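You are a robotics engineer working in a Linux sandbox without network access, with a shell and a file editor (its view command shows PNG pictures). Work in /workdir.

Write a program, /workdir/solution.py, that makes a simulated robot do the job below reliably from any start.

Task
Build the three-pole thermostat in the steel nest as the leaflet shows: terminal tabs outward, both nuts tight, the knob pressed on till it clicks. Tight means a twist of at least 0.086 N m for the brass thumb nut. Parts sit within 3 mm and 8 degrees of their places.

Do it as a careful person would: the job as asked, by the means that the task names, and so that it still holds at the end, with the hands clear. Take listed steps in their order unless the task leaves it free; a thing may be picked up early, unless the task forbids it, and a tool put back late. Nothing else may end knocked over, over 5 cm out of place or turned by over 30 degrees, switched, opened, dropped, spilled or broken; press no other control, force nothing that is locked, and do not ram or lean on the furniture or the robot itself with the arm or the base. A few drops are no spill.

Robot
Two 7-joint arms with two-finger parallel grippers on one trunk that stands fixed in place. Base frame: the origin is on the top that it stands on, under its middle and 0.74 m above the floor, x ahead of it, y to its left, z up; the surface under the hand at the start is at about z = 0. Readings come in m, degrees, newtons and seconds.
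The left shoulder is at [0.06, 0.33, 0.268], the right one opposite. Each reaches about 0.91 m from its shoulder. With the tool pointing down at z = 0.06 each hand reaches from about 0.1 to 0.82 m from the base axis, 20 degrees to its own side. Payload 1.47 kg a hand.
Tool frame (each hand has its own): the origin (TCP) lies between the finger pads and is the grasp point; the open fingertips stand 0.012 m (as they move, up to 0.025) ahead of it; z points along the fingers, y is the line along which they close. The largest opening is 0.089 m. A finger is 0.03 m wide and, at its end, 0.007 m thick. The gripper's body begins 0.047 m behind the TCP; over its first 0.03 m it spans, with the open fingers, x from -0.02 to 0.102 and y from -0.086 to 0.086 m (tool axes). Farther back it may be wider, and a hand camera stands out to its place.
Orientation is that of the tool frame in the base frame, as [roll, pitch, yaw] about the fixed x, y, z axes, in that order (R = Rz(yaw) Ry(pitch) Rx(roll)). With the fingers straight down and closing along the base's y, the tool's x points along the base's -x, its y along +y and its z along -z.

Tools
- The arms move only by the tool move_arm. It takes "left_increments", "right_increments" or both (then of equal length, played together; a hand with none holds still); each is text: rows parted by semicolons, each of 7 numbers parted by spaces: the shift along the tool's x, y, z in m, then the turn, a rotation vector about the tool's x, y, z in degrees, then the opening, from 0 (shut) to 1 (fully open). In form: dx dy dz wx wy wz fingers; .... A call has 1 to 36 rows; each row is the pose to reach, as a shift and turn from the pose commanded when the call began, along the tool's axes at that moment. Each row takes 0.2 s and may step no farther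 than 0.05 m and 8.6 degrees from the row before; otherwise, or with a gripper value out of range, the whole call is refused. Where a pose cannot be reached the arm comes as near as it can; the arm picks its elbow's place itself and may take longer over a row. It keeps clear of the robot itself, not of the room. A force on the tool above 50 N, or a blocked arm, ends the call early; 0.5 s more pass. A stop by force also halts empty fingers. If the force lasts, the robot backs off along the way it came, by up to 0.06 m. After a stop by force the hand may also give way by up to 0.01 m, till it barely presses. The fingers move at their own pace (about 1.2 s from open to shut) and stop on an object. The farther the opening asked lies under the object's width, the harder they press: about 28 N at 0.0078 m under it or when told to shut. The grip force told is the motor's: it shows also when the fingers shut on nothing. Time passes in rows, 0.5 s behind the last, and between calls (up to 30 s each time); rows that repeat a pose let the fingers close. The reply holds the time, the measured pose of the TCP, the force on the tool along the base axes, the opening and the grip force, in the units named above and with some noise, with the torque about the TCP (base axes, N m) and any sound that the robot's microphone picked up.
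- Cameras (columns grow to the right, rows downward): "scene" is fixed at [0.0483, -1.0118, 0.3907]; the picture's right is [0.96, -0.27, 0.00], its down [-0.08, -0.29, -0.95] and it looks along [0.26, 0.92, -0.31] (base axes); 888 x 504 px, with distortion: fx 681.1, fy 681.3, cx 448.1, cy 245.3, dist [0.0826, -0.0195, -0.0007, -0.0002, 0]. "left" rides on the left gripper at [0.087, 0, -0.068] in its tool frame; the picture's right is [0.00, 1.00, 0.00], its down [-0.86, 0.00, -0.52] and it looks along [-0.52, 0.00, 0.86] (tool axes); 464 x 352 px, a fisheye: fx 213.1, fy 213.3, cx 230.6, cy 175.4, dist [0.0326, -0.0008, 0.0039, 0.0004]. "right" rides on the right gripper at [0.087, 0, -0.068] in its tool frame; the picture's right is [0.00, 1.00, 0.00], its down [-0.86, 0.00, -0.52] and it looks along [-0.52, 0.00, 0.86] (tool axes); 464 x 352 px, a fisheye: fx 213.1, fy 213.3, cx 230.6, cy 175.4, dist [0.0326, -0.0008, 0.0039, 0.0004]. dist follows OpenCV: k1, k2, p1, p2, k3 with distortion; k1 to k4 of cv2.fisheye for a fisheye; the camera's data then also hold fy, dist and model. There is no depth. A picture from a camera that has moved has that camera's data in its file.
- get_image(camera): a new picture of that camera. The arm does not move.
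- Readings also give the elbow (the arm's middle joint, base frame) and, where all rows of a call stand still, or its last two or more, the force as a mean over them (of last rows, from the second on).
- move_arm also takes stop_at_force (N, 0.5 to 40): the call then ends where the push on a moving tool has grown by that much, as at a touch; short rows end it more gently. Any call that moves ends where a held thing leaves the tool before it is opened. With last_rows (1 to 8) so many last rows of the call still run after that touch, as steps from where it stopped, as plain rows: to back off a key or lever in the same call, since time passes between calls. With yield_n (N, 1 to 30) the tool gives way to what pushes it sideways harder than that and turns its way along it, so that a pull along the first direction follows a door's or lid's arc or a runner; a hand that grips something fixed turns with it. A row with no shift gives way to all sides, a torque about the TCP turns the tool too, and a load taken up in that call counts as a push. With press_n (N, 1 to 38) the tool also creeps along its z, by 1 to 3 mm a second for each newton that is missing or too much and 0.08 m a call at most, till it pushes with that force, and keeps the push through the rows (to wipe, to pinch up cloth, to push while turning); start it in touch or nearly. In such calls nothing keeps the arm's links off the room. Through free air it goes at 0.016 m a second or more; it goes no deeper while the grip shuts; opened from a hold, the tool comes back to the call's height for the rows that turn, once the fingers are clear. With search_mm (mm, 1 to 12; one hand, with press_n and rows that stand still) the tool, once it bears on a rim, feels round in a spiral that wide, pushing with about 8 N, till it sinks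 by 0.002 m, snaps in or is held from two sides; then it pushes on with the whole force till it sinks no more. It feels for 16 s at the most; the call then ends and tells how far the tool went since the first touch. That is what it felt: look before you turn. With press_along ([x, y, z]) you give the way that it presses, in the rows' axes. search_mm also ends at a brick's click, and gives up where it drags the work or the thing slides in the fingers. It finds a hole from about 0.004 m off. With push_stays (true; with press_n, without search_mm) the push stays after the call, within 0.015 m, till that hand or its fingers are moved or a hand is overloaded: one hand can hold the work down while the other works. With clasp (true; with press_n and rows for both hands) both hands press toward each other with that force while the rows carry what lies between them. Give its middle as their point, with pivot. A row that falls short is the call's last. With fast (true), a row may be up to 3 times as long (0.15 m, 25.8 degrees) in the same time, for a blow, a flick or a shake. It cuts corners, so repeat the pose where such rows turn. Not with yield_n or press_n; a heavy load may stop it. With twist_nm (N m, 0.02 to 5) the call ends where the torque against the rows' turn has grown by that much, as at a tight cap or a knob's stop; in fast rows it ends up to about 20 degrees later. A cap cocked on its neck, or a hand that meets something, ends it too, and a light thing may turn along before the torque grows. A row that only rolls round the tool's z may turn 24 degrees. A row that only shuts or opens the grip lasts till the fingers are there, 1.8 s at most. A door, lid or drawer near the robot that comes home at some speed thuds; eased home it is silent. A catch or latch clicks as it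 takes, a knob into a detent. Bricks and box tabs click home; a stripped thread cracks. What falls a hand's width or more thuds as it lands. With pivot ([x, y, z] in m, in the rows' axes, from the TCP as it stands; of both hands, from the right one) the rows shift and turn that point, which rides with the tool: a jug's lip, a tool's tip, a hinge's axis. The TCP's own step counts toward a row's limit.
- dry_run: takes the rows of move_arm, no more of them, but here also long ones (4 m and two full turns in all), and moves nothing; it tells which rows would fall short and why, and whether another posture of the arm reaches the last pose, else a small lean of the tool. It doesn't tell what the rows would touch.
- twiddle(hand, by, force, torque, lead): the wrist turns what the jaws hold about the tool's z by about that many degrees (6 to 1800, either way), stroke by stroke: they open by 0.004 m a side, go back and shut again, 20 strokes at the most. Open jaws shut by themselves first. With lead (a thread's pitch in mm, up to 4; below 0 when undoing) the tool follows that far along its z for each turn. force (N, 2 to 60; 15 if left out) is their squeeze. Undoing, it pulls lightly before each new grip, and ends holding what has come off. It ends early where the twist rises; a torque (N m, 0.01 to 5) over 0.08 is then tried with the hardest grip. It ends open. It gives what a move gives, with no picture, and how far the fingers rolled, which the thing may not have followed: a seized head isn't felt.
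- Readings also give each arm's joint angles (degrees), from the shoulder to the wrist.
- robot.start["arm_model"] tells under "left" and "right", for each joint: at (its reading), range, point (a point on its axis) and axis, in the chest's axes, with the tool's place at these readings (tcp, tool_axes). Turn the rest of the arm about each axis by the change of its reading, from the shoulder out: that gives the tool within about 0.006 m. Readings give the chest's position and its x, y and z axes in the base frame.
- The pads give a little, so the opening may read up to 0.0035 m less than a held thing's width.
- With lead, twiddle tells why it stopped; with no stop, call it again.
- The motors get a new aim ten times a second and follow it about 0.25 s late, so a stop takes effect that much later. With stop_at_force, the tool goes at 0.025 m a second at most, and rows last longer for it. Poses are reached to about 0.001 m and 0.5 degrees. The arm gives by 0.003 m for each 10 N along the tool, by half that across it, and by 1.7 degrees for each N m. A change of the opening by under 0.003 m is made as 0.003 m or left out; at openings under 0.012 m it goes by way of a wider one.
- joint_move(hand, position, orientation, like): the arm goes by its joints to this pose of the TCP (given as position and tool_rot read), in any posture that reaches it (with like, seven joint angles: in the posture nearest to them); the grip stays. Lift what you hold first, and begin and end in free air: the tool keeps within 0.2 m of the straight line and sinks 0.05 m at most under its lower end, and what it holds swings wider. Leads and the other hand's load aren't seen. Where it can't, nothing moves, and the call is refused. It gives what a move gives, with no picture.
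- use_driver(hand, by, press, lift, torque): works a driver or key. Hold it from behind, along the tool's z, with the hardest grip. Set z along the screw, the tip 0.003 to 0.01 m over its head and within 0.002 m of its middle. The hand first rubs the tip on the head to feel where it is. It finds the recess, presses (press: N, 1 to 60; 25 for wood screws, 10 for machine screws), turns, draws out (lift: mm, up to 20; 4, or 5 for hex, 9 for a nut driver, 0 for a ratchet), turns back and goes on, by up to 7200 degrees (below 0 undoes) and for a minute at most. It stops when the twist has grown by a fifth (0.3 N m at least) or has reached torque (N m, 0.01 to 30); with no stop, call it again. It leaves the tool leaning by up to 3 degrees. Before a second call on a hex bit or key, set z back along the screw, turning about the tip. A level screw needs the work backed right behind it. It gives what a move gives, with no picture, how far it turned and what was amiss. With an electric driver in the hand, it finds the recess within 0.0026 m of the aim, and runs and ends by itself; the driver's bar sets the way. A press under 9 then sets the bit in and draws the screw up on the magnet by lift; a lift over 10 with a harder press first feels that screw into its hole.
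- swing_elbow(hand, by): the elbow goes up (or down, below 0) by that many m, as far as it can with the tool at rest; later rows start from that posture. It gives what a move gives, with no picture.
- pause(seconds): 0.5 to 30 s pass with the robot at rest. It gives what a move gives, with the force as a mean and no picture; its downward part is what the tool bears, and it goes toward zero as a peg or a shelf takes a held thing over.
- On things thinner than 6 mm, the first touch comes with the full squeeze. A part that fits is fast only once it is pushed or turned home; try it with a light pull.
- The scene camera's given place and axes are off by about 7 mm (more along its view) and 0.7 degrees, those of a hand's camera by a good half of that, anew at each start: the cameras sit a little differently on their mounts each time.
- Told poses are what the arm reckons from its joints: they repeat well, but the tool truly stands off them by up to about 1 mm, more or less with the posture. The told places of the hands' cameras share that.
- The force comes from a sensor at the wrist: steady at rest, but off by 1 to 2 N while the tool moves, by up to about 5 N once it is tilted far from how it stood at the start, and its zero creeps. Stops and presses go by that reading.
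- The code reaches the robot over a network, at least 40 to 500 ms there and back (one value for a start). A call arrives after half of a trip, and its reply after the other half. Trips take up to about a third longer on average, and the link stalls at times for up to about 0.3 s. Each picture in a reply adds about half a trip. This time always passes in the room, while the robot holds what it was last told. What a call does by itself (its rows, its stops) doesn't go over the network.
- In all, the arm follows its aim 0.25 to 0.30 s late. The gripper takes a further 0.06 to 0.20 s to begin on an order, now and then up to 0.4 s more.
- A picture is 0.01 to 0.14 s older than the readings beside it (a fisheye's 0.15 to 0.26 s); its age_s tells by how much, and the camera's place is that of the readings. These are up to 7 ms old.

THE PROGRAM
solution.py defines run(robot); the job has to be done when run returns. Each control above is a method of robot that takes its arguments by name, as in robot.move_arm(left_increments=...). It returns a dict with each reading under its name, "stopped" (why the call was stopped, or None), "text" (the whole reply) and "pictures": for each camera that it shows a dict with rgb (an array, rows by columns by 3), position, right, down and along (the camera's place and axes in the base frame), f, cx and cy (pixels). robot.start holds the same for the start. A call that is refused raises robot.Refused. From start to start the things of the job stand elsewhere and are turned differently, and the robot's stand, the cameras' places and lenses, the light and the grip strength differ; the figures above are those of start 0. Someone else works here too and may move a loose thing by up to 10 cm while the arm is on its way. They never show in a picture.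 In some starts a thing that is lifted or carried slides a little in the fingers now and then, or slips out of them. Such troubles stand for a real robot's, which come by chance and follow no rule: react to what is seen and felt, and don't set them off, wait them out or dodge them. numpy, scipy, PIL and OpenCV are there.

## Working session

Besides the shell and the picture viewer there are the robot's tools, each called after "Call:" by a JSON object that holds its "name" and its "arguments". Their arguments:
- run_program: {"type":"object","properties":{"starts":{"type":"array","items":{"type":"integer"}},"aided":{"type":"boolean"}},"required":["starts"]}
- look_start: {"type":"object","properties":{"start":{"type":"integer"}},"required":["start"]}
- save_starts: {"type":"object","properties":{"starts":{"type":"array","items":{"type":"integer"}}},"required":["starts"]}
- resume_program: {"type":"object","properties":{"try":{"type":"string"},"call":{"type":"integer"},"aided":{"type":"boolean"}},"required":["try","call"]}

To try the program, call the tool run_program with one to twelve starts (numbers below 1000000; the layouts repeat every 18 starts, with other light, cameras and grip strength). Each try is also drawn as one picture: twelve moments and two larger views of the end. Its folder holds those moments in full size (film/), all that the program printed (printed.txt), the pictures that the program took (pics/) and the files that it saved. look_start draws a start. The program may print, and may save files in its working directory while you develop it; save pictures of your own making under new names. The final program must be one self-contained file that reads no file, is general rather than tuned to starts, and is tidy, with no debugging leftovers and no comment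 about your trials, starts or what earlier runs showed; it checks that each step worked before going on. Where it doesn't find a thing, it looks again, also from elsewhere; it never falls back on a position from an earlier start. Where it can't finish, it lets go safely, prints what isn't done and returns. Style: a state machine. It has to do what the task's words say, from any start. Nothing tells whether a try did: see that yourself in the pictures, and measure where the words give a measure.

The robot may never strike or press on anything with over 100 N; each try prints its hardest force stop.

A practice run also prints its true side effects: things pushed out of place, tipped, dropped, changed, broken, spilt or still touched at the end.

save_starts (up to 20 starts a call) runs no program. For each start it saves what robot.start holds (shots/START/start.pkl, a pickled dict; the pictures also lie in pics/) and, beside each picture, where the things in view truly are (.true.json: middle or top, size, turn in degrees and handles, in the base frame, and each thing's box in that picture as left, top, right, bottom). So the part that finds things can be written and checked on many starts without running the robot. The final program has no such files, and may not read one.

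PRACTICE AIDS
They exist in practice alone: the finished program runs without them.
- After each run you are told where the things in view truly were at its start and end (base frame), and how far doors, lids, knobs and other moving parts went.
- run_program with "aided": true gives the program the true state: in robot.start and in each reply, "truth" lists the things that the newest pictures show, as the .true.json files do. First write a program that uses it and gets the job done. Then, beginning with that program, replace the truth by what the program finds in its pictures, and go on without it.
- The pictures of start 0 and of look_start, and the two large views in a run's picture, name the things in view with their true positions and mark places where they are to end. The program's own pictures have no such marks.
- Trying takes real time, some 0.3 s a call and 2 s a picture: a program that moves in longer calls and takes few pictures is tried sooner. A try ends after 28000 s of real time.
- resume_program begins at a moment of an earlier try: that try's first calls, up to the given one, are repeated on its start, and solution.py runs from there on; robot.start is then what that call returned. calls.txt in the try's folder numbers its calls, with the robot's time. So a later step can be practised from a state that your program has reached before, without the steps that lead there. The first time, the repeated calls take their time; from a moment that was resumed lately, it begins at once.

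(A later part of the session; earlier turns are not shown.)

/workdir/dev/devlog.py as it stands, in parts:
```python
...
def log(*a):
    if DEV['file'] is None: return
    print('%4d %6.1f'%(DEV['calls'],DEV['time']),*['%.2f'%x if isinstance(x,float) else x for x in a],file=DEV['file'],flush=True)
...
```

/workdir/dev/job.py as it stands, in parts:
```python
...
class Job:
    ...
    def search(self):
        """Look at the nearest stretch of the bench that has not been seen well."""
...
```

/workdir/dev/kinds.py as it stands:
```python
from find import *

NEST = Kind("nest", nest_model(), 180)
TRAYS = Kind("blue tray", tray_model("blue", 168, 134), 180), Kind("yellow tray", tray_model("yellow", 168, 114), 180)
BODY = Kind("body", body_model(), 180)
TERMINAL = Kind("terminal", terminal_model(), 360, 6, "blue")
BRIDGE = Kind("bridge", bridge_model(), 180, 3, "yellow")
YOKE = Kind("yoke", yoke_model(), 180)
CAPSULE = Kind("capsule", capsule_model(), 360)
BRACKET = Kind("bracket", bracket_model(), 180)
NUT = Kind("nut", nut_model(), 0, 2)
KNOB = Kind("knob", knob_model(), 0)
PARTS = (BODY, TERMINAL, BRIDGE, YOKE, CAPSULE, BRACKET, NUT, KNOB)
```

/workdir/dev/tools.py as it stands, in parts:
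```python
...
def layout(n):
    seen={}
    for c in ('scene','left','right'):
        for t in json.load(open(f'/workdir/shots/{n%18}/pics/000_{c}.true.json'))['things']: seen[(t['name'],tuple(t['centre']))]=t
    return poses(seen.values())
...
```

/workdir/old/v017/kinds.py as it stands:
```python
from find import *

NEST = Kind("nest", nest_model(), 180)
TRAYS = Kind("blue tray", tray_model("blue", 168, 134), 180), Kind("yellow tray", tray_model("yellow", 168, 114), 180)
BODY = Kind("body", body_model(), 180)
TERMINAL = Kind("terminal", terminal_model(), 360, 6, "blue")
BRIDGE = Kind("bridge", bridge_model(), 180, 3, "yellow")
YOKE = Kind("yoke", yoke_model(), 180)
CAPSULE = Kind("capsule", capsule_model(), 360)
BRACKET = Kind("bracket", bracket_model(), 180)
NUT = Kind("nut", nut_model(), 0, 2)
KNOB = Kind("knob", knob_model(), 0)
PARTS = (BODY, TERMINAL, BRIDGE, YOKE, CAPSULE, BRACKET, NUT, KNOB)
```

```bash
cd /workdir; cat dev/lg.sh; cat dev/tools.py; grep -h -E "X offset|T touch|T turned" runs/020_start*/log.txt | cut -c1-230 | head -80
```

```text
#!/bin/bash
# lg.sh RUN [from] [to] : short log
grep -v "route\|picture\|== \(choose\|carry\|align\|insert\|release\|grasp\|approach\|check\)\|stop_at_force': [97]}" /workdir/runs/$1*/log.txt | grep -v "^ *[0-9]* *[0-9.]* [a-z]*(" | sed -n "${2:-1},${3:-400}p" | cut -c1-${W:-170}
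from kinds import *
import pickle, json, glob, time
np.set_printoptions(precision=2,suppress=True,linewidth=190)
KINDS={k.name:k for k in TRAYS+PARTS}
OFF=dict(terminal=(0,5,0),capsule=(0,-2.5,0))
def poses(things):
    out=[]
    for t in things:
        k=t['name'].split()[-1]
        if k in KINDS: out.append((k,frame((t['centre'][0]*1000,t['centre'][1]*1000,t['foot_top_z'][0]*1000),t['yaw'])@frame(OFF.get(k,(0,0,0)))))
    return out
def layout(n):
    seen={}
    for c in ('scene','left','right'):
        for t in json.load(open(f'/workdir/shots/{n%18}/pics/000_{c}.true.json'))['things']: seen[(t['name'],tuple(t['centre']))]=t
    return poses(seen.values())
def campose(p):
    u,_,vt=np.linalg.svd(np.array([p["right"],p["down"],p["along"]],float).T)
    return frame(np.array(p["position"],float)*1000,rotation=u@vt)
def start_view(n,h):
    s=pickle.load(open(f'/workdir/shots/{n}/start.pkl','rb'))
    T=frame(np.array(s[h+'_position'])*1000,rotation=Rotation.from_euler('xyz',s[h+'_tool_rot'],degrees=True).as_matrix())
    return View(s['pictures'][h],T,inv(T)@campose(s['pictures'][h]),finger_model(88.9)+knuckle_model(88.9))
def restore(path):
    d=pickle.load(open(path,'rb')); v=View.__new__(View); v.__dict__.update(d)
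    v.rgb=(cv2.imdecode(v.rgb,1) if v.rgb.ndim<3 else v.rgb).astype(np.float32)
    v.hand=[Solid(*s) for s in d.get('hand',d.get('fingers'))]
    K=dict(KINDS,nest=NEST)
    for k in ('load','assembly','loose'):
        if k in d: setattr(v,k,[Thing(K[n],*r) for n,*r in d[k]])
    for k in ('furniture','other'):
        if k in d: setattr(v,k,[Solid(*s) for s in d[k]])
    return v
def overlay(v,solids,others=(),n=480):
    E=visible_edges(v,solids,others); s,wt=measure(v,E,2)
    px,_=v.project(surface(solids,5))
    lo=px.min(0)-10; hi=px.max(0)+10; zoom=n/max(hi-lo); lo=(lo+hi)/2-n/zoom/2; px,_=v.project(E.point)
    im=cv2.warpAffine(v.rgb,np.array([[1/zoom,0,lo[0]],[0,1/zoom,lo[1]]]),(n,n),flags=cv2.INTER_CUBIC|cv2.WARP_INVERSE_MAP)
    im=(255*(im.clip(0,255)/255)**0.7).astype(np.uint8)
    for i,a in enumerate((px-lo)*zoom if len(s) else []):
        cv2.circle(im,(int(a[0]*16),int(a[1]*16)),16,(0,255,255) if abs(s[i])<1 and wt[i]>0.1 else (255,0,0),-1,cv2.LINE_AA,4)
    return np.ascontiguousarray(im[::-1,::-1,::-1])
def grid(ims,w):
    ims=list(ims)
    while len(ims)%w: ims.append(np.zeros_like(ims[0]))
    return np.vstack([np.hstack(ims[i:i+w]) for i in range(0,len(ims),w)])
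 100  282.9 X offset [-0.  0.  0.] height 7.86 F [-0.6  0.5  0.6] off [0.46 0.27 7.86]
 101  282.9 T touch [('ket', [18.7, 29.8, 8.6], -90.0, [0.068, 0.1]), ('nut', [-30.7, -61.9, -70.2], 84.0, [0.0, 0.01]), ('nut', [1.1, -0.4, 13.6], -167.0, [0.083, 0.094])]
 106  291.6 X offset [0.34 0.36 0.  ] height 7.71 F [-0.8  0.3  0.3] off [0.45 0.01 7.71]
 107  291.6 T touch [('ket', [18.5, 29.7, 8.5], -90.0, [0.068, 0.1]), ('nut', [-31.0, -61.8, -70.5], 84.0, [0.0, 0.01]), ('nut', [0.8, -0.5, 12.5], -167.0, [0.083, 0.094])]
 112  300.5 X offset [ 0.87 -0.49  0.  ] height 7.87 F [0.1 0.1 0.5] off [ 0.96 -1.52  7.87]
 113  300.5 T touch [('ket', [18.4, 29.7, 8.5], -90.0, [0.068, 0.1]), ('nut', [-31.3, -61.7, -70.5], 84.0, [0.0, 0.01]), ('nut', [1.0, -1.8, 13.5], -166.0, [0.084, 0.094])]
 118  309.5 X offset [-0.33  0.62  0.  ] height 5.14 F [-0.4  0.1  0.4] off [-0.47  0.97  5.14]
 119  309.5 T touch [('ket', [18.1, 29.8, 8.6], -90.0, [0.068, 0.1]), ('nut', [-31.7, -61.6, -70.4], 84.0, [0.0, 0.01]), ('nut', [-0.5, 0.1, 10.5], -164.0, [0.081, 0.091])]
 121  329.2 T turned [('ket', [18.1, 29.8, 8.6], -90.0, [0.068, 0.1]), ('nut', [-31.7, -61.6, -70.4], 84.0, [0.0, 0.01]), ('nut', [-0.5, 0.1, 9.5], -98.0, [0.08, 0.09])]
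 130  369.8 X offset [-0.61  1.15  0.  ] height 7.55 F [0.  0.  0.7] off [0.24 1.3  7.55]
 131  369.8 T touch [('ket', [18.1, 29.6, 8.7], -90.0, [0.068, 0.1]), ('nut', [-31.8, -61.4, -70.6], 84.0, [0.0, 0.01]), ('nut', [1.3, 1.2, 13.6], -158.0, [0.084, 0.094])]
 136  378.7 X offset [ 0.66 -0.24  0.  ] height 6.83 F [-0.5 -0.3  0.3] off [ 0.2  -0.54  6.83]
 137  378.7 T touch [('ket', [18.0, 29.9, 8.4], -90.0, [0.068, 0.1]), ('nut', [-32.0, -61.2, -70.8], 84.0, [0.0, 0.01]), ('nut', [0.2, -0.3, 13.4], -157.0, [0.084, 0.094])]
 139  398.1 T turned [('ket', [18.0, 29.9, 8.4], -90.0, [0.068, 0.1]), ('nut', [-32.0, -61.2, -70.8], 84.0, [0.0, 0.01]), ('nut', [-0.6, 0.2, 10.4], -87.0, [0.081, 0.091])]
 147  423.7 X offset [ 0.02 -1.6   0.  ] height 8.37 F [ 0.2 -0.3  0.2] off [ 0.22 -1.19  8.37]
 148  423.7 T touch [('ket', [18.4, 30.2, 8.5], -90.0, [0.068, 0.1]), ('nut', [-30.9, -61.4, -70.5], 84.0, [0.0, 0.01]), ('nut', [-0.1, -1.8, 13.5], 32.0, [0.084, 0.094])]
 153  432.9 X offset [ 0.01 -0.5   0.  ] height 4.35 F [-0.5 -0.2  0.7] off [-0.69 -0.19  4.35]
 154  432.9 T touch [('ket', [17.2, 29.3, 8.2], -90.0, [0.068, 0.1]), ('nut', [-30.3, -61.9, -71.1], 84.0, [0.0, 0.01]), ('nut', [0.3, -0.2, 10.1], 25.0, [0.081, 0.091])]
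 156  452.5 T turned [('ket', [18.5, 29.7, 8.2], -91.0, [0.068, 0.1]), ('nut', [-30.3, -61.9, -71.1], 84.0, [0.0, 0.01]), ('nut', [0.3, -0.2, 9.1], 84.0, [0.08, 0.09])]
 164  492.2 X offset [ 0.01 -1.    0.  ] height 4.93 F [0.1 1.1 0.2] off [ 0.06 -0.22  4.93]
 165  492.2 T touch [('ket', [17.7, 29.7, 8.3], -91.0, [0.068, 0.1]), ('nut', [-30.0, -61.7, -70.6], 84.0, [0.0, 0.01]), ('nut', [0.4, -0.6, 10.3], 24.0, [0.081, 0.091])]
 167  512.0 T turned [('ket', [18.6, 29.3, 8.3], -91.0, [0.068, 0.1]), ('nut', [-30.0, -61.7, -70.6], 84.0, [0.0, 0.01]), ('nut', [0.9, 0.2, 9.3], 83.0, [0.08, 0.09])]
  98  248.5 X offset [-0.  0.  0.] height 4.89 F [0.3 0.6 0.6] off [-0.08 -0.45  4.89]
  99  248.5 T touch [('ket', [-0.1, 35.9, 7.5], 90.0, [0.068, 0.1]), ('nut', [-0.1, 0.9, 9.4], 142.0, [0.081, 0.091])]
 101  267.3 T turned [('ket', [-0.1, 34.9, 7.5], 90.0, [0.068, 0.1]), ('nut', [-0.1, 0.9, 8.4], -157.0, [0.08, 0.09])]
  95  242.1 X offset [ 0. -0.  0.] height 7.58 F [-0.2  0.8  0.8] off [0.08 0.03 7.58]
  96  242.1 T touch [('ket', [0.2, 35.8, 8.0], 90.0, [0.068, 0.1]), ('nut', [0.0, 0.8, 12.0], -39.0, [0.083, 0.094])]
 101  249.7 X offset [-0.05  0.5   0.  ] height 7.29 F [ 0.3  0.1 -0.1] off [0.19 0.1  7.29]
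 102  249.7 T touch [('ket', [-0.0, 36.0, 8.1], 90.0, [0.068, 0.1]), ('nut', [-0.2, 0.9, 13.0], -39.0, [0.083, 0.094])]
 107  257.6 X offset [-0.95  0.31  0.  ] height 4.89 F [-0.3  0.7  0.7] off [-1.33  0.58  4.89]
 108  257.6 T touch [('ket', [-1.0, 36.1, 7.9], 90.0, [0.068, 0.1]), ('nut', [-1.2, 2.1, 9.9], -34.0, [0.081, 0.091])]
 110  276.7 T turned [('ket', [-0.0, 36.1, 7.9], 90.0, [0.068, 0.1]), ('nut', [-1.2, 2.1, 8.9], 37.0, [0.08, 0.09])]
 146  359.6 X offset [0. 0. 0.] height 7.13 F [-1.5  0.4  0.8] off [-0.02 -0.35  7.13]
 147  359.6 T touch [('ket', [-35.2, -0.0, 7.9], 0.0, [0.068, 0.1]), ('nut', [-0.2, -0.0, 11.9], -88.0, [0.083, 0.093])]
 152  366.8 X offset [-0.49 -0.08  0.  ] height 4.56 F [-0.8  0.   0.9] off [-0.71  0.2   4.56]
 153  366.8 T touch [('ket', [-35.2, 1.1, 7.7], 0.0, [0.068, 0.1]), ('nut', [-1.2, 1.0, 9.7], -88.0, [0.081, 0.091])]
 155  385.7 T turned [('ket', [-35.2, 1.1, 7.7], 0.0, [0.068, 0.1]), ('nut', [-1.2, 1.0, 8.7], -28.0, [0.08, 0.09])]
 164  423.5 X offset [-0.99 -0.16  0.  ] height 4.02 F [-0.1 -0.4  1.1] off [-0.92 -0.99  4.02]
 165  423.5 T touch [('ket', [-35.1, -0.6, 7.7], 0.0, [0.068, 0.1]), ('nut', [-1.1, -0.6, 9.6], -88.0, [0.081, 0.091])]
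 167  442.6 T turned [('ket', [-35.1, 0.4, 7.7], 0.0, [0.068, 0.1]), ('nut', [-1.1, 0.4, 8.6], -27.0, [0.08, 0.09])]
 176  479.7 X offset [0.7  0.08 0.  ] height 7.94 F [0.1 0.  0.6] off [ 1.47 -0.59  7.94]
 177  479.7 T touch [('ket', [-35.1, 0.5, 7.6], 0.0, [0.068, 0.1]), ('nut', [0.9, -0.5, 12.5], -86.0, [0.084, 0.094])]
 182  486.7 X offset [-0.13 -1.29  0.  ] height 4.83 F [-0.7  0.1 -3.3] off [-0.81 -1.1   4.83]
 183  486.7 T touch [('ket', [-36.1, -0.7, 7.5], 0.0, [0.068, 0.1]), ('nut', [-0.1, -1.7, 12.5], -86.0, [0.084, 0.094])]
 185  505.4 T turned [('ket', [-35.1, -0.7, 7.5], 0.0, [0.068, 0.1]), ('nut', [-1.1, -0.7, 9.5], -24.0, [0.081, 0.091])]
 194  529.5 X offset [ 0.69 -0.09  0.  ] height 7.15 F [0.1 0.1 0.7] off [0.23 0.13 7.15]
 195  529.5 T touch [('ket', [-35.3, 0.3, 7.6], 0.0, [0.068, 0.1]), ('nut', [0.7, 0.3, 12.6], 97.0, [0.084, 0.094])]
 200  536.5 X offset [-0.76  1.41  0.  ] height 7.25 F [0.2 0.3 0.7] off [0.36 1.64 7.25]
 201  536.5 T touch [('ket', [-35.2, 0.3, 7.6], 0.0, [0.068, 0.1]), ('nut', [0.8, 2.3, 12.6], 96.0, [0.084, 0.094])]
 206  544.1 X offset [-0.49  0.11  0.  ] height 3.66 F [-0.6  0.   0.7] off [-0.93 -0.54  3.66]
 207  544.1 T touch [('ket', [-35.1, -0.6, 7.6], 0.0, [0.068, 0.1]), ('nut', [-1.1, -0.5, 9.6], 96.0, [0.081, 0.091])]
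 209  562.9 T turned [('ket', [-35.1, 0.4, 7.6], 0.0, [0.068, 0.1]), ('nut', [-1.1, 0.5, 8.6], 159.0, [0.08, 0.09])]
 218  600.7 X offset [-0.47  0.88  0.  ] height 6.09 F [-0.2  0.2  0.8] off [0.15 0.66 6.09]
 219  600.7 T touch [('ket', [-35.6, -0.2, 7.6], 0.0, [0.068, 0.1]), ('nut', [1.4, 0.9, 12.5], 101.0, [0.084, 0.094])]
 221  619.8 T turned [('ket', [-35.6, -0.2, 7.6], 1.0, [0.068, 0.1]), ('nut', [-0.6, 0.9, 9.5], 171.0, [0.081, 0.091])]
 105  263.7 X offset [0. 0. 0.] height 4.63 F [-0.5 -0.3  0.4] off [0.32 0.09 4.63]
 106  263.7 T touch [('ket', [29.7, -16.5, 7.7], 90.0, [0.068, 0.1]), ('nut', [0.3, 0.6, 9.8], 52.0, [0.081, 0.091])]
 108  282.2 T turned [('ket', [30.5, -17.0, 7.7], 89.0, [0.068, 0.1]), ('nut', [0.3, 0.6, 8.8], 112.0, [0.08, 0.09])]
 116  316.1 X offset [0.34 0.36 0.  ] height 7.05 F [-0.3 -0.5 -0.2] off [ 0.43 -0.74  7.05]
 117  316.1 T touch [('ket', [29.9, -17.4, 7.8], 90.0, [0.068, 0.1]), ('nut', [0.4, -0.4, 12.8], 54.0, [0.084, 0.094])]
 122  322.3 X offset [ 0.87 -0.49  0.  ] height 7.53 F [ 0.3 -0.1  1.3] off [-0.89 -0.81  7.53]
 123  322.3 T touch [('ket', [29.7, -17.2, 8.1], 90.0, [0.068, 0.1]), ('nut', [-1.1, -0.6, 13.0], 54.0, [0.084, 0.094])]
 128  329.4 X offset [-0.66  0.24  0.  ] height 3.92 F [0.  0.1 0.8] off [-0.08  0.41  3.92]
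 129  329.4 T touch [('ket', [30.6, -17.8, 7.9], 90.0, [0.068, 0.1]), ('nut', [-0.6, 0.2, 9.8], 57.0, [0.081, 0.091])]
 131  348.1 T turned [('ket', [29.7, -17.3, 7.9], 90.0, [0.068, 0.1]), ('nut', [-0.6, 0.2, 8.8], 126.0, [0.08, 0.09])]
 139  382.0 X offset [-1.22  0.44  0.  ] height 6.91 F [0.3 0.3 0.4] off [0.66 0.58 6.91]
 140  382.0 T touch [('ket', [29.7, -17.0, 8.0], 90.0, [0.068, 0.1]), ('nut', [1.7, 0.5, 12.9], 67.0, [0.084, 0.094])]
 142  400.7 T turned [('ket', [31.1, -16.6, 8.0], 90.0, [0.068, 0.1]), ('nut', [-0.6, 0.7, 9.9], 130.0, [0.081, 0.091])]
 150  421.4 X offset [-0.33  0.62  0.  ] height 7.21 F [0.3 0.1 0.4] off [ 0.69 -0.27  7.21]
 151  421.4 T touch [('ket', [30.3, -17.6, 8.2], 90.0, [0.068, 0.1]), ('nut', [0.7, -0.8, 13.1], -111.0, [0.084, 0.094])]
 156  427.9 X offset [ 1.5  -0.55  0.  ] height 7.27 F [0.2 0.1 0.5] off [-1.28 -1.73  7.27]
 157  427.9 T touch [('ket', [30.0, -17.8, 8.0], 90.0, [0.068, 0.1]), ('nut', [-0.8, -1.3, 12.9], -111.0, [0.084, 0.094])]
 162  434.9 X offset [ 0.01 -0.5   0.  ] height 3.63 F [-0.7 -0.3  0.4] off [-1.08  0.59  3.63]
 163  434.9 T touch [('ket', [30.5, -16.8, 7.8], 90.0, [0.068, 0.1]), ('nut', [-0.8, 1.1, 9.8], -112.0, [0.081, 0.091])]
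 165  453.7 T turned [('ket', [30.5, -16.8, 7.8], 90.0, [0.068, 0.1]), ('nut', [-1.2, 0.2, 8.8], -52.0, [0.08, 0.09])]
 173  487.9 X offset [ 0.01 -1.    0.  ] height 3.84 F [ 0.2 -0.1  0.6] off [-1.13  0.18  3.84]
 174  487.9 T touch [('ket', [29.6, -17.1, 8.0], 90.0, [0.068, 0.1]), ('nut', [-0.7, 0.4, 10.0], -112.0, [0.081, 0.091])]
 176  506.6 T turned [('ket', [30.1, -16.3, 8.0], 89.0, [0.068, 0.1]), ('nut', [-0.7, 0.4, 9.0], -52.0, [0.08, 0.09])]
 104  262.3 X offset [-0.  0.  0.] height 7.73 F [0.  0.  0.1] off [ 0.06 -0.33  7.73]
 105  262.3 T touch [('ket', [25.1, -24.5, 8.1], -90.0, [0.068, 0.1]), ('nut', [-1.1, 0.2, 12.1], 66.0, [0.083, 0.093])]
```

```bash
cd /workdir; sed -n 1,140p runs/018_start1/log.txt | cut -c1-220
```

```text
   0    0.0 == orient switch body
   0    0.0 leaflet 0.75 [ -0. 220.   0.   0.  -0.  -5.]
   0    0.0 == calibrate switch body
   0    0.0 route left [400. 232. 268.] [240. 545. 300.] [-50. -40.  -0. 139.  -0.  80.   0.]
   2   12.5 posture off by [ 41.  -7. -28.  -1. -20.   5.  22.] (0.6039322232303318, 0.29956902198627483)
   3   14.3 route right [382. -84. 332.] [322. -45. 250.] [  46.  -17.    1.  130.    0.   66. -133.]
   5   16.4       picture 001_calibrate wall 18 cpu 4
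   5   16.4 route right [322. -45. 250.] [311. -48.  63.] [  59.    1.  -11.  148.    0.   32. -132.]
   9   27.0       picture 002_calibrate wall 41 cpu 9
  11   29.6       picture 003_calibrate wall 43 cpu 9
  13   31.9       picture 004_calibrate wall 45 cpu 9
  13   31.9 cal right [-0.1   6.25  1.94 -0.05 -0.28 -0.16] 0.92 510
  13   31.9 nest [ 1.48  8.37  0.   -0.   -0.    0.03] 0.88
  13   31.9 == calibrate switch body
  13   31.9 route right [311. -48.  76.] [ 240. -544.  300.] [-50. -40.  -0. 139.  -0.  80.   0.]
  17   54.0 route left [240. 545. 300.] [319. -50. 250.] [  61.   -3.   -5.  116.   -0.   66. -124.]
  20   67.9 posture off by [-39.  -1.  38.   0.   2.   0.  -2.] (0.6970879155466431, 0.2663868617613291)
  22   69.7       picture 005_calibrate wall 101 cpu 18
  22   69.7 route left [319. -50. 250.] [319. -50.  63.] [  55.   13.    1.  130.   -0.   36. -124.]
  26   75.9       picture 006_calibrate wall 106 cpu 18
  28   78.3       picture 007_calibrate wall 108 cpu 18
  30   80.8       picture 008_calibrate wall 110 cpu 18
  30   80.8 cal left [  3.53  -0.75 -10.96  -0.07   0.05  -0.16] 0.96 448
  30   80.8 nest [ 0.15 -0.11  0.   -0.    0.   -0.16] 0.80
  30   80.8 == choose switch body
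  30   80.8 nut(262,-116,-0|0.92) body(417,320,54|0.97) blue(212,162,106|0.98) yell(394,116,102|0.75) brac(376,-229,155|1.00) yoke(383,-335,47|0.98) brid(400,72,-84|0.97) brid(390,115,102|0.96) brid(381,158,105|0.94) nut
  30   80.8 == approach switch body
  30   80.8 plan left body(417,320,54|0.97) (54, 6, 0.0, -0.0) 68 cost 28.25 180 [329.23 -49.88  12.01   0.01   0.    89.99]
  30   80.8 route left [319. -50.  76.] [417. 320. 115.] [   2.  -11.   -0.  149.   -0.   42. -124.]
  33   95.5       picture 009_approach wall 151 cpu 27
  33   95.5 shown body(419,319,54|0.95) (0.95, 0.94, 430)
  33   95.5 == grasp switch body
  36  107.3       ~ move_arm {'stop_at_force': 9} z 33.6 F [-0.2, 0.0, 0.4] w 67.7 []
  37  108.7       ~ move_arm {'stop_at_force': 9} z 27.9 F [-0.3, 0.6, 0.1] w 67.7 []
  38  110.8 width 54.10 tool off [ 0.41  0.36 -0.17  0.1  -0.1  -0.09]
  39  110.8       picture 010_grasp wall 170 cpu 30
  39  110.8 true load off [-1.22 -0.49  0.  ] yaw -0.40 h 72.00
  39  110.8 held [-0.89 -0.05 -0.17 -0.11  0.55  0.1 ] 0.96 520
  39  110.8 == carry switch body
  39  110.8 route left [419. 319.  80.] [329. -51.  80.] [ 57.  13.  -2. 128.  -0.  40. -35.]
  43  122.8 == align switch body
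  44  122.8       picture 011_align wall 198 cpu 31
  44  122.8 true load off [-0.54  0.17  0.18] yaw 0.00 h 73.00
  44  122.8 held [ 0.04  0.05 -0.07  0.06  0.08 -0.01] 0.93 498
  44  122.8 register [ 0.81 -1.26  0.88 -0.01  0.12  0.11] 1.00 234 base [ 0.01 -0.    0.03 -0.   -0.    0.  ] 1.00 234
  44  122.8 correction [ 1.47  1.03 18.36 -0.07  0.12 -0.09]
  44  122.8 == insert switch body
  46  127.9       ~ move_arm {'stop_at_force': 7} z 40.5 F [-0.2, 0.1, -1.6] w 54.1 ["stopped in row 10 (left hand): the force on the tool changed by as much as was asked; the commanded pose now lies on the row's line, a
  46  127.9 height -0.25 True off [-0.12 -0.26 -0.25 -0.17  0.32 -0.19]
  46  127.9 == release switch body
  48  131.3 == check switch body
  49  131.3       picture 012_check wall 212 cpu 31
  49  131.3 register [ 0.84 -1.5  -0.08 -0.14  0.12  0.04] 1.00 317 base [ 0.  0. -0. -0. -0. -0.] 1.00 317
  49  131.3 seated [-0.42 -0.26  0.14 -0.15 -0.08  0.05] 0.94 420
  49  131.3 == choose terminal 1
  49  131.3 nut(262,-116,-0|0.92) blue(212,162,106|0.98) yell(394,116,102|0.75) brac(376,-229,155|1.00) yoke(383,-335,47|0.98) brid(400,72,-84|0.97) brid(390,115,102|0.96) brid(381,158,105|0.94) nut(179,-259,0|0.99) term
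  49  131.3 == approach terminal 1
  49  131.3 plan right term(208,111,-69|0.92) (10, 10, 0.0, -7.0) 24 cost 76.17 0 [348.24 -30.88  20.01   0.01   0.    89.99]
  49  131.3 route left [330. -52. 118.] [240. 545. 300.] [-50. -40.  -0. 139.  -0.  80.   0.]
  51  141.2 posture off by [ 36.  -6. -25.  -1. -18.   4.  20.] (1.2579012839280752, 0.3459612618639111)
  52  142.9 route right [ 240. -544.  300.] [206. 117.  76.] [ 71.  13.   1. 128.  -0.  39. -39.]
  54  152.8 posture off by [-31.   2.  31.   0. -13.   1.   9.] (1.3537252725232456, 0.248523544387643)
  56  155.2       picture 013_approach wall 229 cpu 33
  56  155.2 shown term(211,110,-69|0.96) (0.95, 0.97, 61)
  56  155.2 == grasp terminal 1
  59  164.5       ~ move_arm {'stop_at_force': 9} z 38.4 F [-0.6, -0.3, -0.6] w 24.4 []
  60  166.5 width 9.90 tool off [ 0.29  0.42  0.31 -0.   -0.   -0.06]
  61  166.5       picture 014_grasp wall 243 cpu 38
  61  166.5 true load off [-0.68 -0.1   0.1 ] yaw -1.00 h 18.00
  61  166.5 held [-0.31  0.11 -0.03  0.    0.15 -0.01] 0.64 16
  61  166.5 == carry terminal 1
  61  166.5 route right [209. 117. 134.] [348. -38. 134.] [ 43.  -4.   2. 138.   0.  46. 135.]
  62  169.5       ~ move_arm {} z 134.8 F [-0.4, -0.3, -0.7] w 0.0 ['stopped in row 8 (right hand): the held thing left the tool; the commanded pose is now the measured one']
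  62  169.5 TROUBLE stopped in row 8 (right hand): the held thing left the tool; the commanded pose is now the measured one
  62  169.5 == recover terminal 1
  66  175.7       picture 015_recover wall 251 cpu 38
  66  175.7 == choose terminal 1
  66  175.7 brac(376,-229,155|1.00) yoke(383,-335,47|0.98) brid(400,72,-84|0.97) nut(179,-259,0|0.99) knob(351,-135,-0|0.79) term(187,196,-77|0.96) term(243,166,-72|0.96) term(231,208,-79|0.94) term(199,153,-72|0.92) blu
  66  175.7 == approach terminal 1
  66  175.7 plan right term(255,125,-67|0.94) (10, 10, 0.0, -7.0) 24 cost 68.53 0 [348.24 -30.88  20.01   0.01   0.    89.99]
  66  175.7 route right [209. 116. 150.] [252. 131.  76.] [ 67.  18.  -0. 121.   0.  41. 134.]
  69  188.4       picture 016_approach wall 265 cpu 43
  69  188.4 shown term(256,122,-70|0.90) (0.91, 0.9, 60)
  69  188.4 == grasp terminal 1
  72  198.1       ~ move_arm {'stop_at_force': 9} z 38.5 F [-0.1, -0.4, -0.6] w 23.8 []
  73  200.1 width 9.90 tool off [-0.04 -0.03  0.11 -0.   -0.1   0.07]
  74  200.1       picture 017_grasp wall 280 cpu 47
  74  200.1 true load off [-0.46 -0.08  0.1 ] yaw -0.70 h 18.00
  74  200.1 held [-1.48  0.25 -0.13 -0.02  0.34  0.01] 0.71 37
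  74  200.1 == carry terminal 1
  74  200.1 route right [253. 129.  87.] [348. -37. 135.] [ 49.  -3.  -3. 137.  -1.  46. -44.]
  78  211.8 == align terminal 1
  79  211.8       picture 018_align wall 294 cpu 48
  79  211.8 true load off [-0.2  -0.7   0.36] yaw -1.09 h 18.00
  79  211.8 held [-0.07 -0.21  0.52  0.01  0.37 -0.05] 0.81 30
  79  211.8 register [0.91 1.15 1.03 0.16 0.07 0.14] 0.88 450 base [ 0.34 -0.02  0.    0.    0.   -0.  ] 0.78 222
  79  211.8 correction [-0.57  0.73 17.71 -0.19 -0.15  0.01]
  79  211.8 == insert terminal 1
  81  216.1       ~ move_arm {'stop_at_force': 7} z 60.8 F [-0.5, -0.5, -0.8] w 9.9 ["stopped in row 7 (right hand): the force on the tool changed by as much as was asked; the commanded pose now lies on the row's line, a
  81  216.1 height 4.69 True off [-0.23 -0.32  4.69 -0.09  0.05  0.01]
  82  219.8       ~ move_arm {'press_n': 8, 'search_mm': 3} z 54.6 F [-0.4, -0.5, 0.0] w 9.9 ['the right tool went since the first touch: [-0.0009, -0.0003, -0.0061]', 'stopped in row 3 (right hand): it sank and bears ag
  82  219.8 height -1.49
  82  219.8 == release terminal 1
  84  222.8 == check terminal 1
  85  222.8       picture 019_check wall 306 cpu 48
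  85  222.8 register [ 0.54  1.56  0.65  0.09 -0.03  0.11] 0.94 496 base [-0.14 -0.04 -0.03  0.    0.   -0.07] 0.88 267
  85  222.8 seated [-0.02 -0.23 -0.82  0.48 -0.27 -0.18] 0.88 42
  85  222.8 == choose terminal 2
  85  222.8 brac(376,-229,155|1.00) yoke(383,-335,47|0.98) nut(179,-259,0|0.99) knob(351,-135,-0|0.79) term(187,196,-77|0.96) term(243,166,-72|0.96) term(231,208,-79|0.94) term(199,153,-72|0.92) nut(263,-113,0|1.00) caps
  85  222.8 == approach terminal 2
  85  222.8 plan right term(199,153,-72|0.92) (10, 10, 0.0, 7.0) 24 cost 44.63 0 [310.21 -31.05  19.98  -0.     0.01 -90.09]
  85  222.8 route right [349. -36. 124.] [201. 146.  76.] [ 73.  18.   0. 122.  -0.  41. -34.]
  88  229.1       picture 020_approach wall 311 cpu 49
  88  229.1 shown term(199,153,-74|0.89) (0.89, 0.89, 59)
  88  229.1 == grasp terminal 2
  91  237.9       ~ move_arm {'stop_at_force': 9} z 38.7 F [-0.1, 0.0, -0.5] w 24.1 []
  92  239.9 width 9.90 tool off [-0.22  0.02  0.11 -0.2   0.   -0.14]
  93  239.9       picture 021_grasp wall 323 cpu 53
  93  239.9 true load off [-0.73  0.39  0.08] yaw -0.70 h 18.00
  93  239.9 held [-0.54 -0.44 -0.12  0.03  0.46 -0.02] 0.80 44
  93  239.9 == carry terminal 2
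  93  239.9 route right [201. 146.  87.] [311. -38. 135.] [ 50.  -8.  -1. 142.  -1.  46. -40.]
  96  248.8 == align terminal 2
  97  248.8       picture 022_align wall 333 cpu 53
  97  248.8 true load off [-0.04  0.12  0.04] yaw -0.72 h 18.00
  97  248.8 held [-0.11  0.21  0.01  0.02  0.41  0.01] 0.76 31
  97  248.8 register [0.58 1.49 0.77 0.07 0.11 0.03] 0.94 476 base [-0.04  0.11 -0.    0.    0.    0.22] 0.89 216
  97  248.8 correction [ 1.2  -0.71 18.17  0.06  0.4  -0.46]
  97  248.8 == insert terminal 2
  99  253.1       ~ move_arm {'stop_at_force': 7} z 60.7 F [-0.1, -0.5, -0.7] w 9.9 ["stopped in row 7 (right hand): the force on the tool changed by as much as was asked; the commanded pose now lies on the row's line, a
  99  253.1 height 5.30 True off [-0.01 -0.01  5.3  -0.04 -0.2   0.14]
 100  261.7       ~ move_arm {'press_n': 8, 'search_mm': 3} z 54.6 F [-0.6, -0.3, 0.1] w 9.9 ['the right tool went since the first touch: [0.0006, -0.0022, -0.0002]', 'stopped in row 3 (right hand): it sank and bears aga
 100  261.7 height -0.67
 100  261.7 == release terminal 2
 102  264.7 == check terminal 2
 103  264.7       picture 023_check wall 352 cpu 54
 103  264.7 register [0.61 1.29 1.14 0.22 0.44 0.05] 0.95 486 base [ 0.3   0.25 -0.01  0.01  0.    0.11] 0.92 232
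 103  264.7 seated [ 0.05  0.61  0.11 -0.52  0.06 -0.73] 0.87 46
 103  264.7 == choose terminal 3
 103  264.7 brac(376,-229,155|1.00) yoke(383,-335,47|0.98) nut(179,-259,0|0.99) knob(351,-135,-0|0.79) nut(263,-113,0|1.00) caps(156,-83,-36|0.72) yell(398,116,103|0.69) term(212,110,-69|0.97) brid(394,115,101|0.92) brid
```

```bash
cd /workdir; python - <<'E'
import re,glob,collections
rows=collections.defaultdict(list)
for f in sorted(glob.glob('runs/01[78]_start*/log.txt')):
    step=None;cur=None
    for l in open(f):
        m=re.search(r'== insert (.*)',l)
        if m: step=m.group(1).strip(); cur=[]; rows[re.sub(r' \d','',step) if not step.startswith('terminal') else ('term_mid' if step[-1] in '56' else 'term')].append(cur)
        elif '==' in l: cur=None
        m=re.search(r'height (-?[\d.]+)',l)
        if m and cur is not None: cur.append(float(m.group(1)))
for k,v in rows.items():
    print(k,len(v)); print('   ',' '.join('/'.join('%.1f'%x for x in r) for r in v))
E
grep -h -o "stopped in row [0-9]* ([a-z]* hand): the force on the tool changed.*" runs/018_start1/log.txt | head -2; grep -h "seated" runs/01[78]_start*/log.txt | awk '{print}' | cut -c12-100 | head -5; cat runs/018_start1/calls.txt | sed -n 44,48p | cut -c1-600
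```

```text
switch body 12
    -0.1 -0.1 0.3 4.9/-0.0 -0.2 -0.2 0.1 0.1 -0.1 0.3 5.2/-0.3 -0.2
term 48
    -0.6 6.4/0.2 -0.9 -0.9 5.6/-0.2 -0.3 -0.2 -0.2 8.2/1.2 -0.2 7.5/1.1 5.8/-0.4 0.0 -0.2 -0.4 -0.2 4.7/-1.5 5.3/-0.7 -1.2 -0.9 -0.2 5.5/-0.3 -0.8 5.9/-0.1 -1.6 -0.5 6.3/0.5 -0.7 -2.9 -0.3 -1.2 5.2/-1.0 0.7 4.8/-1.0 -0.9 5.2/-1.0 4.1/-2.1 5.1/-0.9 -0.3 5.6/-0.5 -0.1 5.3/-0.7 4.6/-1.1 5.6/-0.9 -0.6 4.9/-1.3 -1.7 6.6/-0.5
term_mid 21
    4.0 4.9 5.6 4.9 5.2 4.6 5.6 3.6 5.3 3.8 4.3 3.4 5.3 5.7 4.4 4.4 5.4 5.0 4.3 -2.5 5.8
bridge 31
    6.0/-0.3 0.1 6.8/-0.2 6.6/-0.1 10.4/3.5 9.1/2.7 8.9/2.2 0.1 0.1 6.7/-0.1 -0.5 -0.5 -0.6 -0.0 -0.1 -0.5 5.7/0.7 0.5 5.9/-0.4 5.7/-0.0 5.5/-0.2 5.9/0.0 5.7/-0.5 0.5 -0.2 6.4/0.1 0.5 0.1 6.3/-0.6 0.3 0.3
yoke 9
    -0.3 -0.2 -0.7 0.2 -0.1 21.8/-0.2 -0.5 -0.6 0.2
capsule 9
    0.3 0.5 -0.1 0.6 0.1 0.2 0.6 0.1 0.6
bracket 9
    -0.2 -0.3 10.0/-0.4 -0.6 9.2/-0.1 -0.5 9.2/-0.9 -0.6 -0.3
nut 19
    6.9 3.9 4.8 7.5/2.9 4.0 4.5 4.4 4.6 5.0 7.3/-0.3 6.0 9.0/8.1 9.5/8.5 4.1 6.9 4.3 4.6 7.5/2.7 6.5
knob 5
    10.5/1.8 10.8/1.4 10.3/1.1 10.7/1.2 11.3/1.6
stopped in row 10 (left hand): the force on the tool changed by as much as was asked; the commanded pose now lies on the row's line, as far along as t"]
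stopped in row 7 (right hand): the force on the tool changed by as much as was asked; the commanded pose now lies on the row's line, as far along as t"]
 seated [-0.25 -0.58 -0.04 -0.13 -0.01  0.09] 0.96 429
 seated [-0.13 -0.38  0.43  0.56  0.04 -0.21] 0.77 27
 seated [ 0.01  0.24  0.3  -0.13  0.    0.64] 0.90 35
 seated [-0.08 -0.2  -0.08  0.9  -0.14  0.11] 0.94 47
 seated [-0.07 -0.01 -0.11  0.67  0.06 -1.71] 0.73 30
44 123.0 s get_image
45 125.1 s move_arm
46 127.9 s move_arm
47 129.5 s move_arm
48 131.3 s move_arm
```

```bash
cd /workdir; python - <<'E'
import re,glob,collections
for f in sorted(glob.glob('runs/01[2-8]_start*/log.txt')+glob.glob('runs/020_start*/log.txt')):
    step=None;out=[];n=0;state=''
    for l in open(f):
        m=re.search(r'== (\w+) (.*)',l)
        if m: state,step=m.group(1),m.group(2).strip(); n+=state=='carry'; t0=float(l.split()[1]) if state=='carry' else 0
        m=re.search(r'true load off \[(.*?)\]',l)
        if m and state=='align':
            z=float(m.group(1).split()[2])
            if abs(z)>0.8: out.append('%s:%.1f'%(step,z))
        if 'left the tool' in l and '~' in l: out.append('DROP %s %s %s t+%.1f'%(step,re.search(r'z [\d.]+',l).group(0),re.search(r'row \d+',l).group(0),float(l.split()[1])-t0))
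        if 'has left the fingers' in l: out.append('GONE '+step)
    print(f[5:16],n,out)
E
```

```text
014_start0/ 0 []
015_start0/ 1 []
016_start0/ 16 []
017_start1/ 7 ['terminal 2:1.4', 'DROP terminal 3 z 136.6 row 8 t+4.3']
017_start2/ 14 []
017_start3/ 10 ['switch body:6.7', 'switch body:1.8', 'terminal 1:1.8', 'terminal 3:1.7', 'bridge 2:4.0', 'bridge 2:3.9', 'bridge 2:3.6', 'bridge 2:3.1', 'bridge 2:2.1', 'bridge 2:2.4']
017_start4/ 19 ['DROP terminal 5 z 121.0 row 10 t+4.5']
018_start1/ 18 ['DROP terminal 1 z 134.8 row 8 t+3.0']
018_start2/ 17 ['capsule:1.1']
018_start3/ 16 ['switch body:5.9', 'bracket:0.9', 'DROP nut 1 z 121.6 row 10 t+4.9']
018_start5/ 22 ['nut 1:-2.2', 'GONE nut 1', 'GONE nut 1', 'nut 1:-1.8', 'nut 1:-0.9', 'nut 1:-1.3']
018_start6/ 20 ['capsule:0.9']
018_start7/ 16 ['bridge 1:-0.8']
018_start8/ 16 ['capsule:1.2', 'GONE nut 2']
018_start9/ 7 ['terminal 2:2.4', 'DROP terminal 5 z 90.2 row 5 t+1.9']
020_start0/ 4 ['nut 1:-0.9', 'nut 1:-0.8', 'nut 1:1.9']
020_start12 4 ['nut 1:-0.9', 'nut 1:-0.9', 'nut 1:-1.1']
020_start16 4 ['nut 1:-1.6', 'nut 1:-1.8', 'nut 1:-1.7', 'nut 1:-1.7', 'nut 1:-1.7', 'nut 1:-1.7', 'nut 1:-1.6', 'nut 1:-1.6', 'nut 1:-1.6']
020_start5/ 6 ['nut 1:1.2', 'nut 1:-0.9', 'nut 1:1.7']
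020_start7/ 4 ['nut 1:-1.1', 'nut 1:-1.0', 'nut 1:1.8', 'nut 1:-1.4', 'nut 1:-1.3', 'nut 1:-2.1']
020_start8/ 4 ['nut 1:0.9', 'nut 1:1.1']
```

```bash
cd /workdir; grep -h -B6 -A1 "other arm" runs/018_start*/log.txt | grep -E "other arm|route|plan " | cut -c1-260 | head -30; grep -h -B4 "no way there" runs/018_start6/log.txt | cut -c1-260 | head -12
```

```text
 308  840.9 plan left nut(182,-261,-0|0.91) (16, 2.5, 0.0, 0.0) 30 cost 54.23 None [211.99 -84.86   0.     0.     0.   -45.  ]
 308  840.9 route left [330. -85. 159.] [ 178. -261.  127.] [72. 34.  2. 86. 15. 65. 67.]
 310  864.8       ~ move_arm {} z 132.9 F [-0.5, 0.4, 0.0] w 30.0 ['left hand out of reach, approached as far as the arm can: row 15 (row 15: the arm would meet the other arm; short by 0.016 m and 5.0 degrees)']
 311  865.8       ~ move_arm {} z 132.2 F [-0.7, 0.5, 0.3] w 30.0 ['left hand out of reach, approached as far as the arm can: row 1 (row 1: the arm would meet the other arm; short by 0.03 m and 5.0 degrees)']
 313  868.5       ~ move_arm {} z 133.1 F [-0.7, 0.1, 0.6] w 35.3 ['left hand out of reach, approached as far as the arm can: row 1 (row 1: the arm would meet the other arm; short by 0.017 m and 0.0 degrees)']
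 315  870.9 plan left nut(184,-259,-0|0.93) (16, 2.5, 0.0, 0.0) 30 cost 41.88 None [211.99 -84.86   0.     0.     0.    45.  ]
 315  870.9 route left [ 202. -242.  133.] [ 180. -260.   79.] [74. 35. -0. 94. 19. 53. 77.]
 316  892.2       ~ move_arm {} z 133.0 F [-0.7, 0.1, 0.5] w 30.0 ['left hand out of reach, approached as far as the arm can: row 1 (row 1: the arm would meet the other arm; short by 0.015 m and 4.0 degrees)']
 328  800.8 plan left nut(81,-217,0|0.91) (16, 2.5, 0.0, 0.0) 30 cost 84.57 None [ 153.47 -108.34    0.      0.      0.      0.  ]
 328  800.8 route right [314. -69. 258.] [ 340. -330.  300.] [ -0. -40.   0. 139.   0.  80.   0.]
 329  821.8 route left [240. 545. 300.] [  79. -220.  162.] [ 86.  12.  -0. 118.  14.  39. 136.]
 331  833.2       ~ move_arm {} z 169.4 F [0.4, 0.3, 0.0] w 29.5 ['left hand out of reach, approached as far as the arm can: row 18 (row 18: the arm would meet the other arm; short by 0.008 m and 0.0 degrees)']
 332  834.2       ~ move_arm {} z 169.1 F [0.3, 0.3, -0.1] w 29.5 ['left hand out of reach, approached as far as the arm can: row 1 (row 1: the arm would meet the other arm; short by 0.033 m and 0.0 degrees)']
 336  839.5 plan left nut(80,-215,-0|0.84) (16, 2.5, 0.0, 0.0) 30 cost 54.02 None [273.61 -68.77   0.     0.     0.    -0.  ]
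 336  839.5 route left [ 116. -210.  227.] [  78. -219.  162.] [ 87.  10.   0. 120.   8.  35. 156.]
 338  861.7       ~ move_arm {} z 203.6 F [0.7, 0.0, 0.1] w 36.4 ['left hand out of reach, approached as far as the arm can: row 2 (row 2: the arm would meet the other arm; short by 0.019 m and 4.0 degrees)']
 339  862.6       ~ move_arm {} z 204.1 F [0.7, 0.1, 0.1] w 30.0 ['left hand out of reach, approached as far as the arm can: row 1 (row 1: the arm would meet the other arm; short by 0.032 m and 3.0 degrees)']
 343  867.3 plan left nut(79,-215,-0|0.88) (16, 2.5, 0.0, 0.0) 30 cost 82.11 None [273.61 -68.77   0.     0.     0.    -0.  ]
 345  899.6       ~ move_arm {} z 216.0 F [0.7, 0.1, -0.2] w 88.8 ['left hand out of reach, approached as far as the arm can: row 1 (row 1: the arm would meet the other arm; short by 0.008 m and 0.0 degrees)']
 347  900.8 plan left nut(79,-215,-0|0.90) (16, 2.5, 0.0, 0.0) 30 cost 82.63 None [273.61 -68.77   0.     0.     0.    -0.  ]
 349  921.8       ~ move_arm {} z 217.0 F [0.7, -0.2, -0.2] w 88.8 ['left hand out of reach, approached as far as the arm can: row 1 (row 1: the arm would meet the other arm; short by 0.01 m and 0.0 degrees)']
 351  923.1 plan left nut(79,-215,-0|0.90) (16, 2.5, 0.0, 8) 30 cost 89.51 None [273.61 -68.77   0.     0.     0.    45.  ]
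 351  923.1 route left [ 104. -215.  217.] [  82. -212.  162.] [ 82.  12.   2. 117.  16.  43. 118.]
 352  942.1       ~ move_arm {} z 216.9 F [0.8, -0.2, -0.2] w 30.0 ['left hand out of reach, approached as far as the arm can: row 1 (row 1: the arm would meet the other arm; short by 0.018 m and 2.0 degrees)']
 356  947.1 plan left nut(79,-215,0|0.89) (16, 2.5, 0.0, 0.0) 30 cost 77.37 None [273.61 -68.77   0.     0.     0.    45.  ]
 356  947.1 route left [ 104. -215.  227.] [  80. -215.  163.] [ 79.  13.   1. 116.  32.  47.  89.]
 357  970.7       ~ move_arm {} z 228.5 F [0.6, 0.0, -0.1] w 29.5 ['left hand out of reach, approached as far as the arm can: row 1 (row 1: the arm would meet the other arm; short by 0.015 m and 3.0 degrees)']
  45  130.6 plan left body(158,-188,30|0.94) (54, 6, 0.0, 0.0) 68 cost 35.83 0 [499.42  30.77  12.01  -0.    -0.    -0.02]
  45  130.6 route left [ 255. -175.  258.] [ 158. -188.  115.] [ 78.  18.   2. 113.  -1.  49. 110.]
  46  136.2       ~ move_arm {} z 223.5 F [0.4, 0.0, 0.2] w 67.9 ['left hand out of reach, approached as far as the arm can: row 5 (row 5: the arm would meet the other arm; short by 0.014 m and 8.0 degrees)']
 332  868.9 held [-0.27 -0.01  0.05  0.   -0.05  0.  ] 0.87 52
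 332  868.9 == carry nut 2
 332  868.9 route right [ 292. -371.   79.] [ 381. -116.  162.] [ 35. -11.  -1. 140.  -0.  51. 124.]
 337  889.9 posture off by [ 121.  -43.  -88.  -27.  124. -128. -128.] (0.23753227996324192, 0.34944053748854365)
 337  889.9 TROUBLE joint_move was refused: it found no way there; nothing moved
 337  889.9 == recover nut 2
 337  889.9 == carry nut 2
 337  889.9 route right [ 381. -116.  162.] [ 381. -116.  162.] [ 35. -11.  -1. 140.  -0.  51. 124.]
 341  910.0 posture off by [ 122.  -40.  -90.  -28.  127. -126. -131.] (0.32081340687534743, 0.26041653554549155)
 341  910.0 TROUBLE joint_move was refused: it found no way there; nothing moved
 341  910.0 == recover nut 2
 341  910.0 == carry nut 2
```

```bash
cd /workdir/dev; cat fake.py; python - <<'E'
from tools import *
for n in range(18):
    L=layout(n); out=[]
    for k,P in L:
        d=min(np.hypot(P[0,3]-60,P[1,3]-s*330) for s in (1,-1))
        if d<200 and k not in [o[0] for o in out if np.hypot(o[1]-P[0,3],o[2]-P[1,3])<5]: out.append((k,round(P[0,3]),round(P[1,3]),round(d)))
    print(n,out)
E
grep -h "shoulder\|chest position" ../runs/018_start3/printed.txt | head -3; grep -E "== carry nut|plan .* nut|left the tool" ../runs/018_start3/log.txt | cut -c1-140 | head
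```

```text
import sys; sys.path.insert(0,'/workdir/dev')
from tools import *
import job as J, bench as B
from job import *
class Fake:
    class Refused(Exception): pass
    def __init__(s,n):
        s.start=pickle.load(open(f'/workdir/shots/{n}/start.pkl','rb')); s.r=dict(s.start); s.r['text']=''; s.r['stopped']=None
        s.ch={h:Chain(s.start['arm_model'][h],np.array(s.start['chest position'])*1000) for h in('left','right')}; s.t=0
    def T(s,h): return frame(np.array(s.r[h+'_position'])*1000,rotation=Rotation.from_euler('xyz',s.r[h+'_tool_rot'],degrees=True).as_matrix())
    def set(s,h,T,q=None):
        s.r=dict(s.r); s.r[h+'_position']=T[:3,3]/1000; s.r[h+'_tool_rot']=Rotation.from_matrix(T[:3,:3]).as_euler('xyz',degrees=True)
        if q is not None: s.r[h+'_joint angles']=q
    def move_arm(s,**k):
        h='left' if 'left_increments' in k else 'right'; rows=np.array([r.split() for r in k[h+'_increments'].split(';')],float); T0=s.T(h); last=np.zeros(6)
        q=np.array(s.r[h+'_joint angles']); P=frame()
        for r in rows:
            D=from_twist(r[:6]*(1000,1000,1000,1,1,1)); d,a=apart(P,D); P=D
            if d>50 or a>8.6: raise s.Refused('step %.1f %.1f'%(d,a))
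            if d+a>1e-3:
                Q=s.ch[h].postures(T0@D,np.arange(-170,171.,2))
                if len(Q): q=Q[np.argmin(np.linalg.norm(Q-q,axis=1)+0.3*posture_cost(Q))]
                else: print('   unreachable row',h,(T0@D)[:3,3].round())
        s.set(h,T0@D,q); s.t+=0.2*len(rows)+0.7; s.r['time']=s.t
        s.r[h+'_gripper_width']=max(rows[-1,6]*0.0889,s.width/1000 if rows[-1,6]==0 else 0); return s.r
    def joint_move(s,hand,position,orientation,like):
        s.set(hand,s.ch[hand].forward(np.array(like)),np.array(like)); s.swings+=1; return s.r
class Test(Job):
    def orient(s):
        s.bench.lay_out(*FURN[s.n]); s.bench.loose=[Thing(KINDS[k],P) for k,P in layout(s.n)]; s.bench.seen_from[:]=100
        s.bench.take_in=lambda arm,view,e=None: e
        for a in s.arms: a.look=lambda: None
        return s.calibrate
    def calibrate(s):
        for a in sorted(s.arms,key=lambda arm: np.linalg.norm(arm.pose[:3, 3] - s.bench.nest.place)):
            s.bring(a,s.bench.over_nest(a,250),88.9); s.bring(a,s.bench.over_nest(a,50),88.9)
        s.uncalibrated=[]; return s.choose
    def search(s): s.notes.append('NOPLAN '+s.step.name); s.todo[0]=s.step; s.seat=s.bench.fitted(s.step.base)[0].pose@s.step.seat; s.bench.loose=[t for t in s.bench.loose if t is not next((t for t in s.bench.loose if t.kind is s.step.kind),None)]; return s.check
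    def grasp(s):
        s.link.robot.width=s.plan.grip.width; p=s.plan
        s.notes.append('%s%s%d%s'%(s.step.name[:2],p.arm.name[0].upper(),p.cost,'' if p.turn is not None else '*shift(%d,%d)'%tuple(p.goal[:2,3])))
        return super().grasp()
    def locate_load(s,*a,**k): pass
    def align(s): s.seat=s.plan.goal; s.arm.go(s.seat@s.plan.hold); s.arm.grip(s.plan.grip.width+s.step.release); s.arm.load=None; s.arm.go(raised(s.arm.aim,20)); return s.check
    def check(s):
        s.bench.assembly.append(Thing(s.step.kind,s.seat)); s.todo.pop(0); s.tries.clear(); return s.choose
FURN=pickle.load(open('/workdir/dev/furn.pkl','rb'))
if __name__=='__main__':
    verbose='-v' in sys.argv; DEV['save']=False
    for n in [int(a) for a in sys.argv[1:] if a!='-v']:
        t=time.time(); r=Fake(n); r.swings=0; r.width=0; j=Test(r); j.n=n; j.notes=[]; DEV['job']=j; DEV['file']=sys.stdout if verbose else None
        j.run(j.orient); print(n,'t%.0f cpu%.0f sw%d'%(r.t,time.time()-t,r.swings),*j.notes,flush=True)
0 [('body', 222, 233, 189), ('yoke', 222, -238, 186)]
1 [('terminal', 188, 195, 186), ('nut', 182, -259, 141)]
2 []
3 [('nut', 78, -217, 114), ('knob', 158, 237, 135)]
4 [('nut', 218, -341, 158)]
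5 [('body', 157, -187, 173)]
6 [('bracket', 173, -442, 159)]
7 []
8 [('body', 251, 313, 192)]
9 [('nut', 254, -341, 194)]
10 [('terminal', 191, 224, 168), ('terminal', 168, 187, 180)]
11 [('nut', 154, -455, 156)]
12 [('bracket', 250, -301, 192), ('nut', 62, -155, 175)]
13 []
14 [('body', 90, 184, 149), ('capsule', 168, -192, 175)]
15 []
16 [('bracket', 246, -317, 186)]
17 []
 289  582.1 plan right nut(137,68,0|0.97) (16, 2.5, 0.0, -0.0) 30 cost 21.52 150.00 [365.77 -31.19  75.96  -0.03   0.   -29.99]
 297  600.9 == carry nut 1
 299  605.8       ~ move_arm {} z 121.6 F [-0.3, -0.7, -0.3] w 0.0 ['heard: thud', 'stopped in row 10 (right hand): the held thing left the 
 299  605.8 TROUBLE stopped in row 10 (right hand): the held thing left the tool; the commanded pose is now the measured one
 303  611.0 plan right nut(240,49,-0|0.93) (16, 2.5, 0.0, 0.0) 30 cost 26.70 -15.00 [365.77 -31.19  75.96   0.01   0.04 165.01]
 310  628.6 == carry nut 1
 328  800.8 plan left nut(81,-217,0|0.91) (16, 2.5, 0.0, 0.0) 30 cost 84.57 None [ 153.47 -108.34    0.      0.      0.      0.  ]
 336  839.5 plan left nut(80,-215,-0|0.84) (16, 2.5, 0.0, 0.0) 30 cost 54.02 None [273.61 -68.77   0.     0.     0.    -0.  ]
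 343  867.3 plan left nut(79,-215,-0|0.88) (16, 2.5, 0.0, 0.0) 30 cost 82.11 None [273.61 -68.77   0.     0.     0.    -0.  ]
 347  900.8 plan left nut(79,-215,-0|0.90) (16, 2.5, 0.0, 0.0) 30 cost 82.63 None [273.61 -68.77   0.     0.     0.    -0.  ]
```

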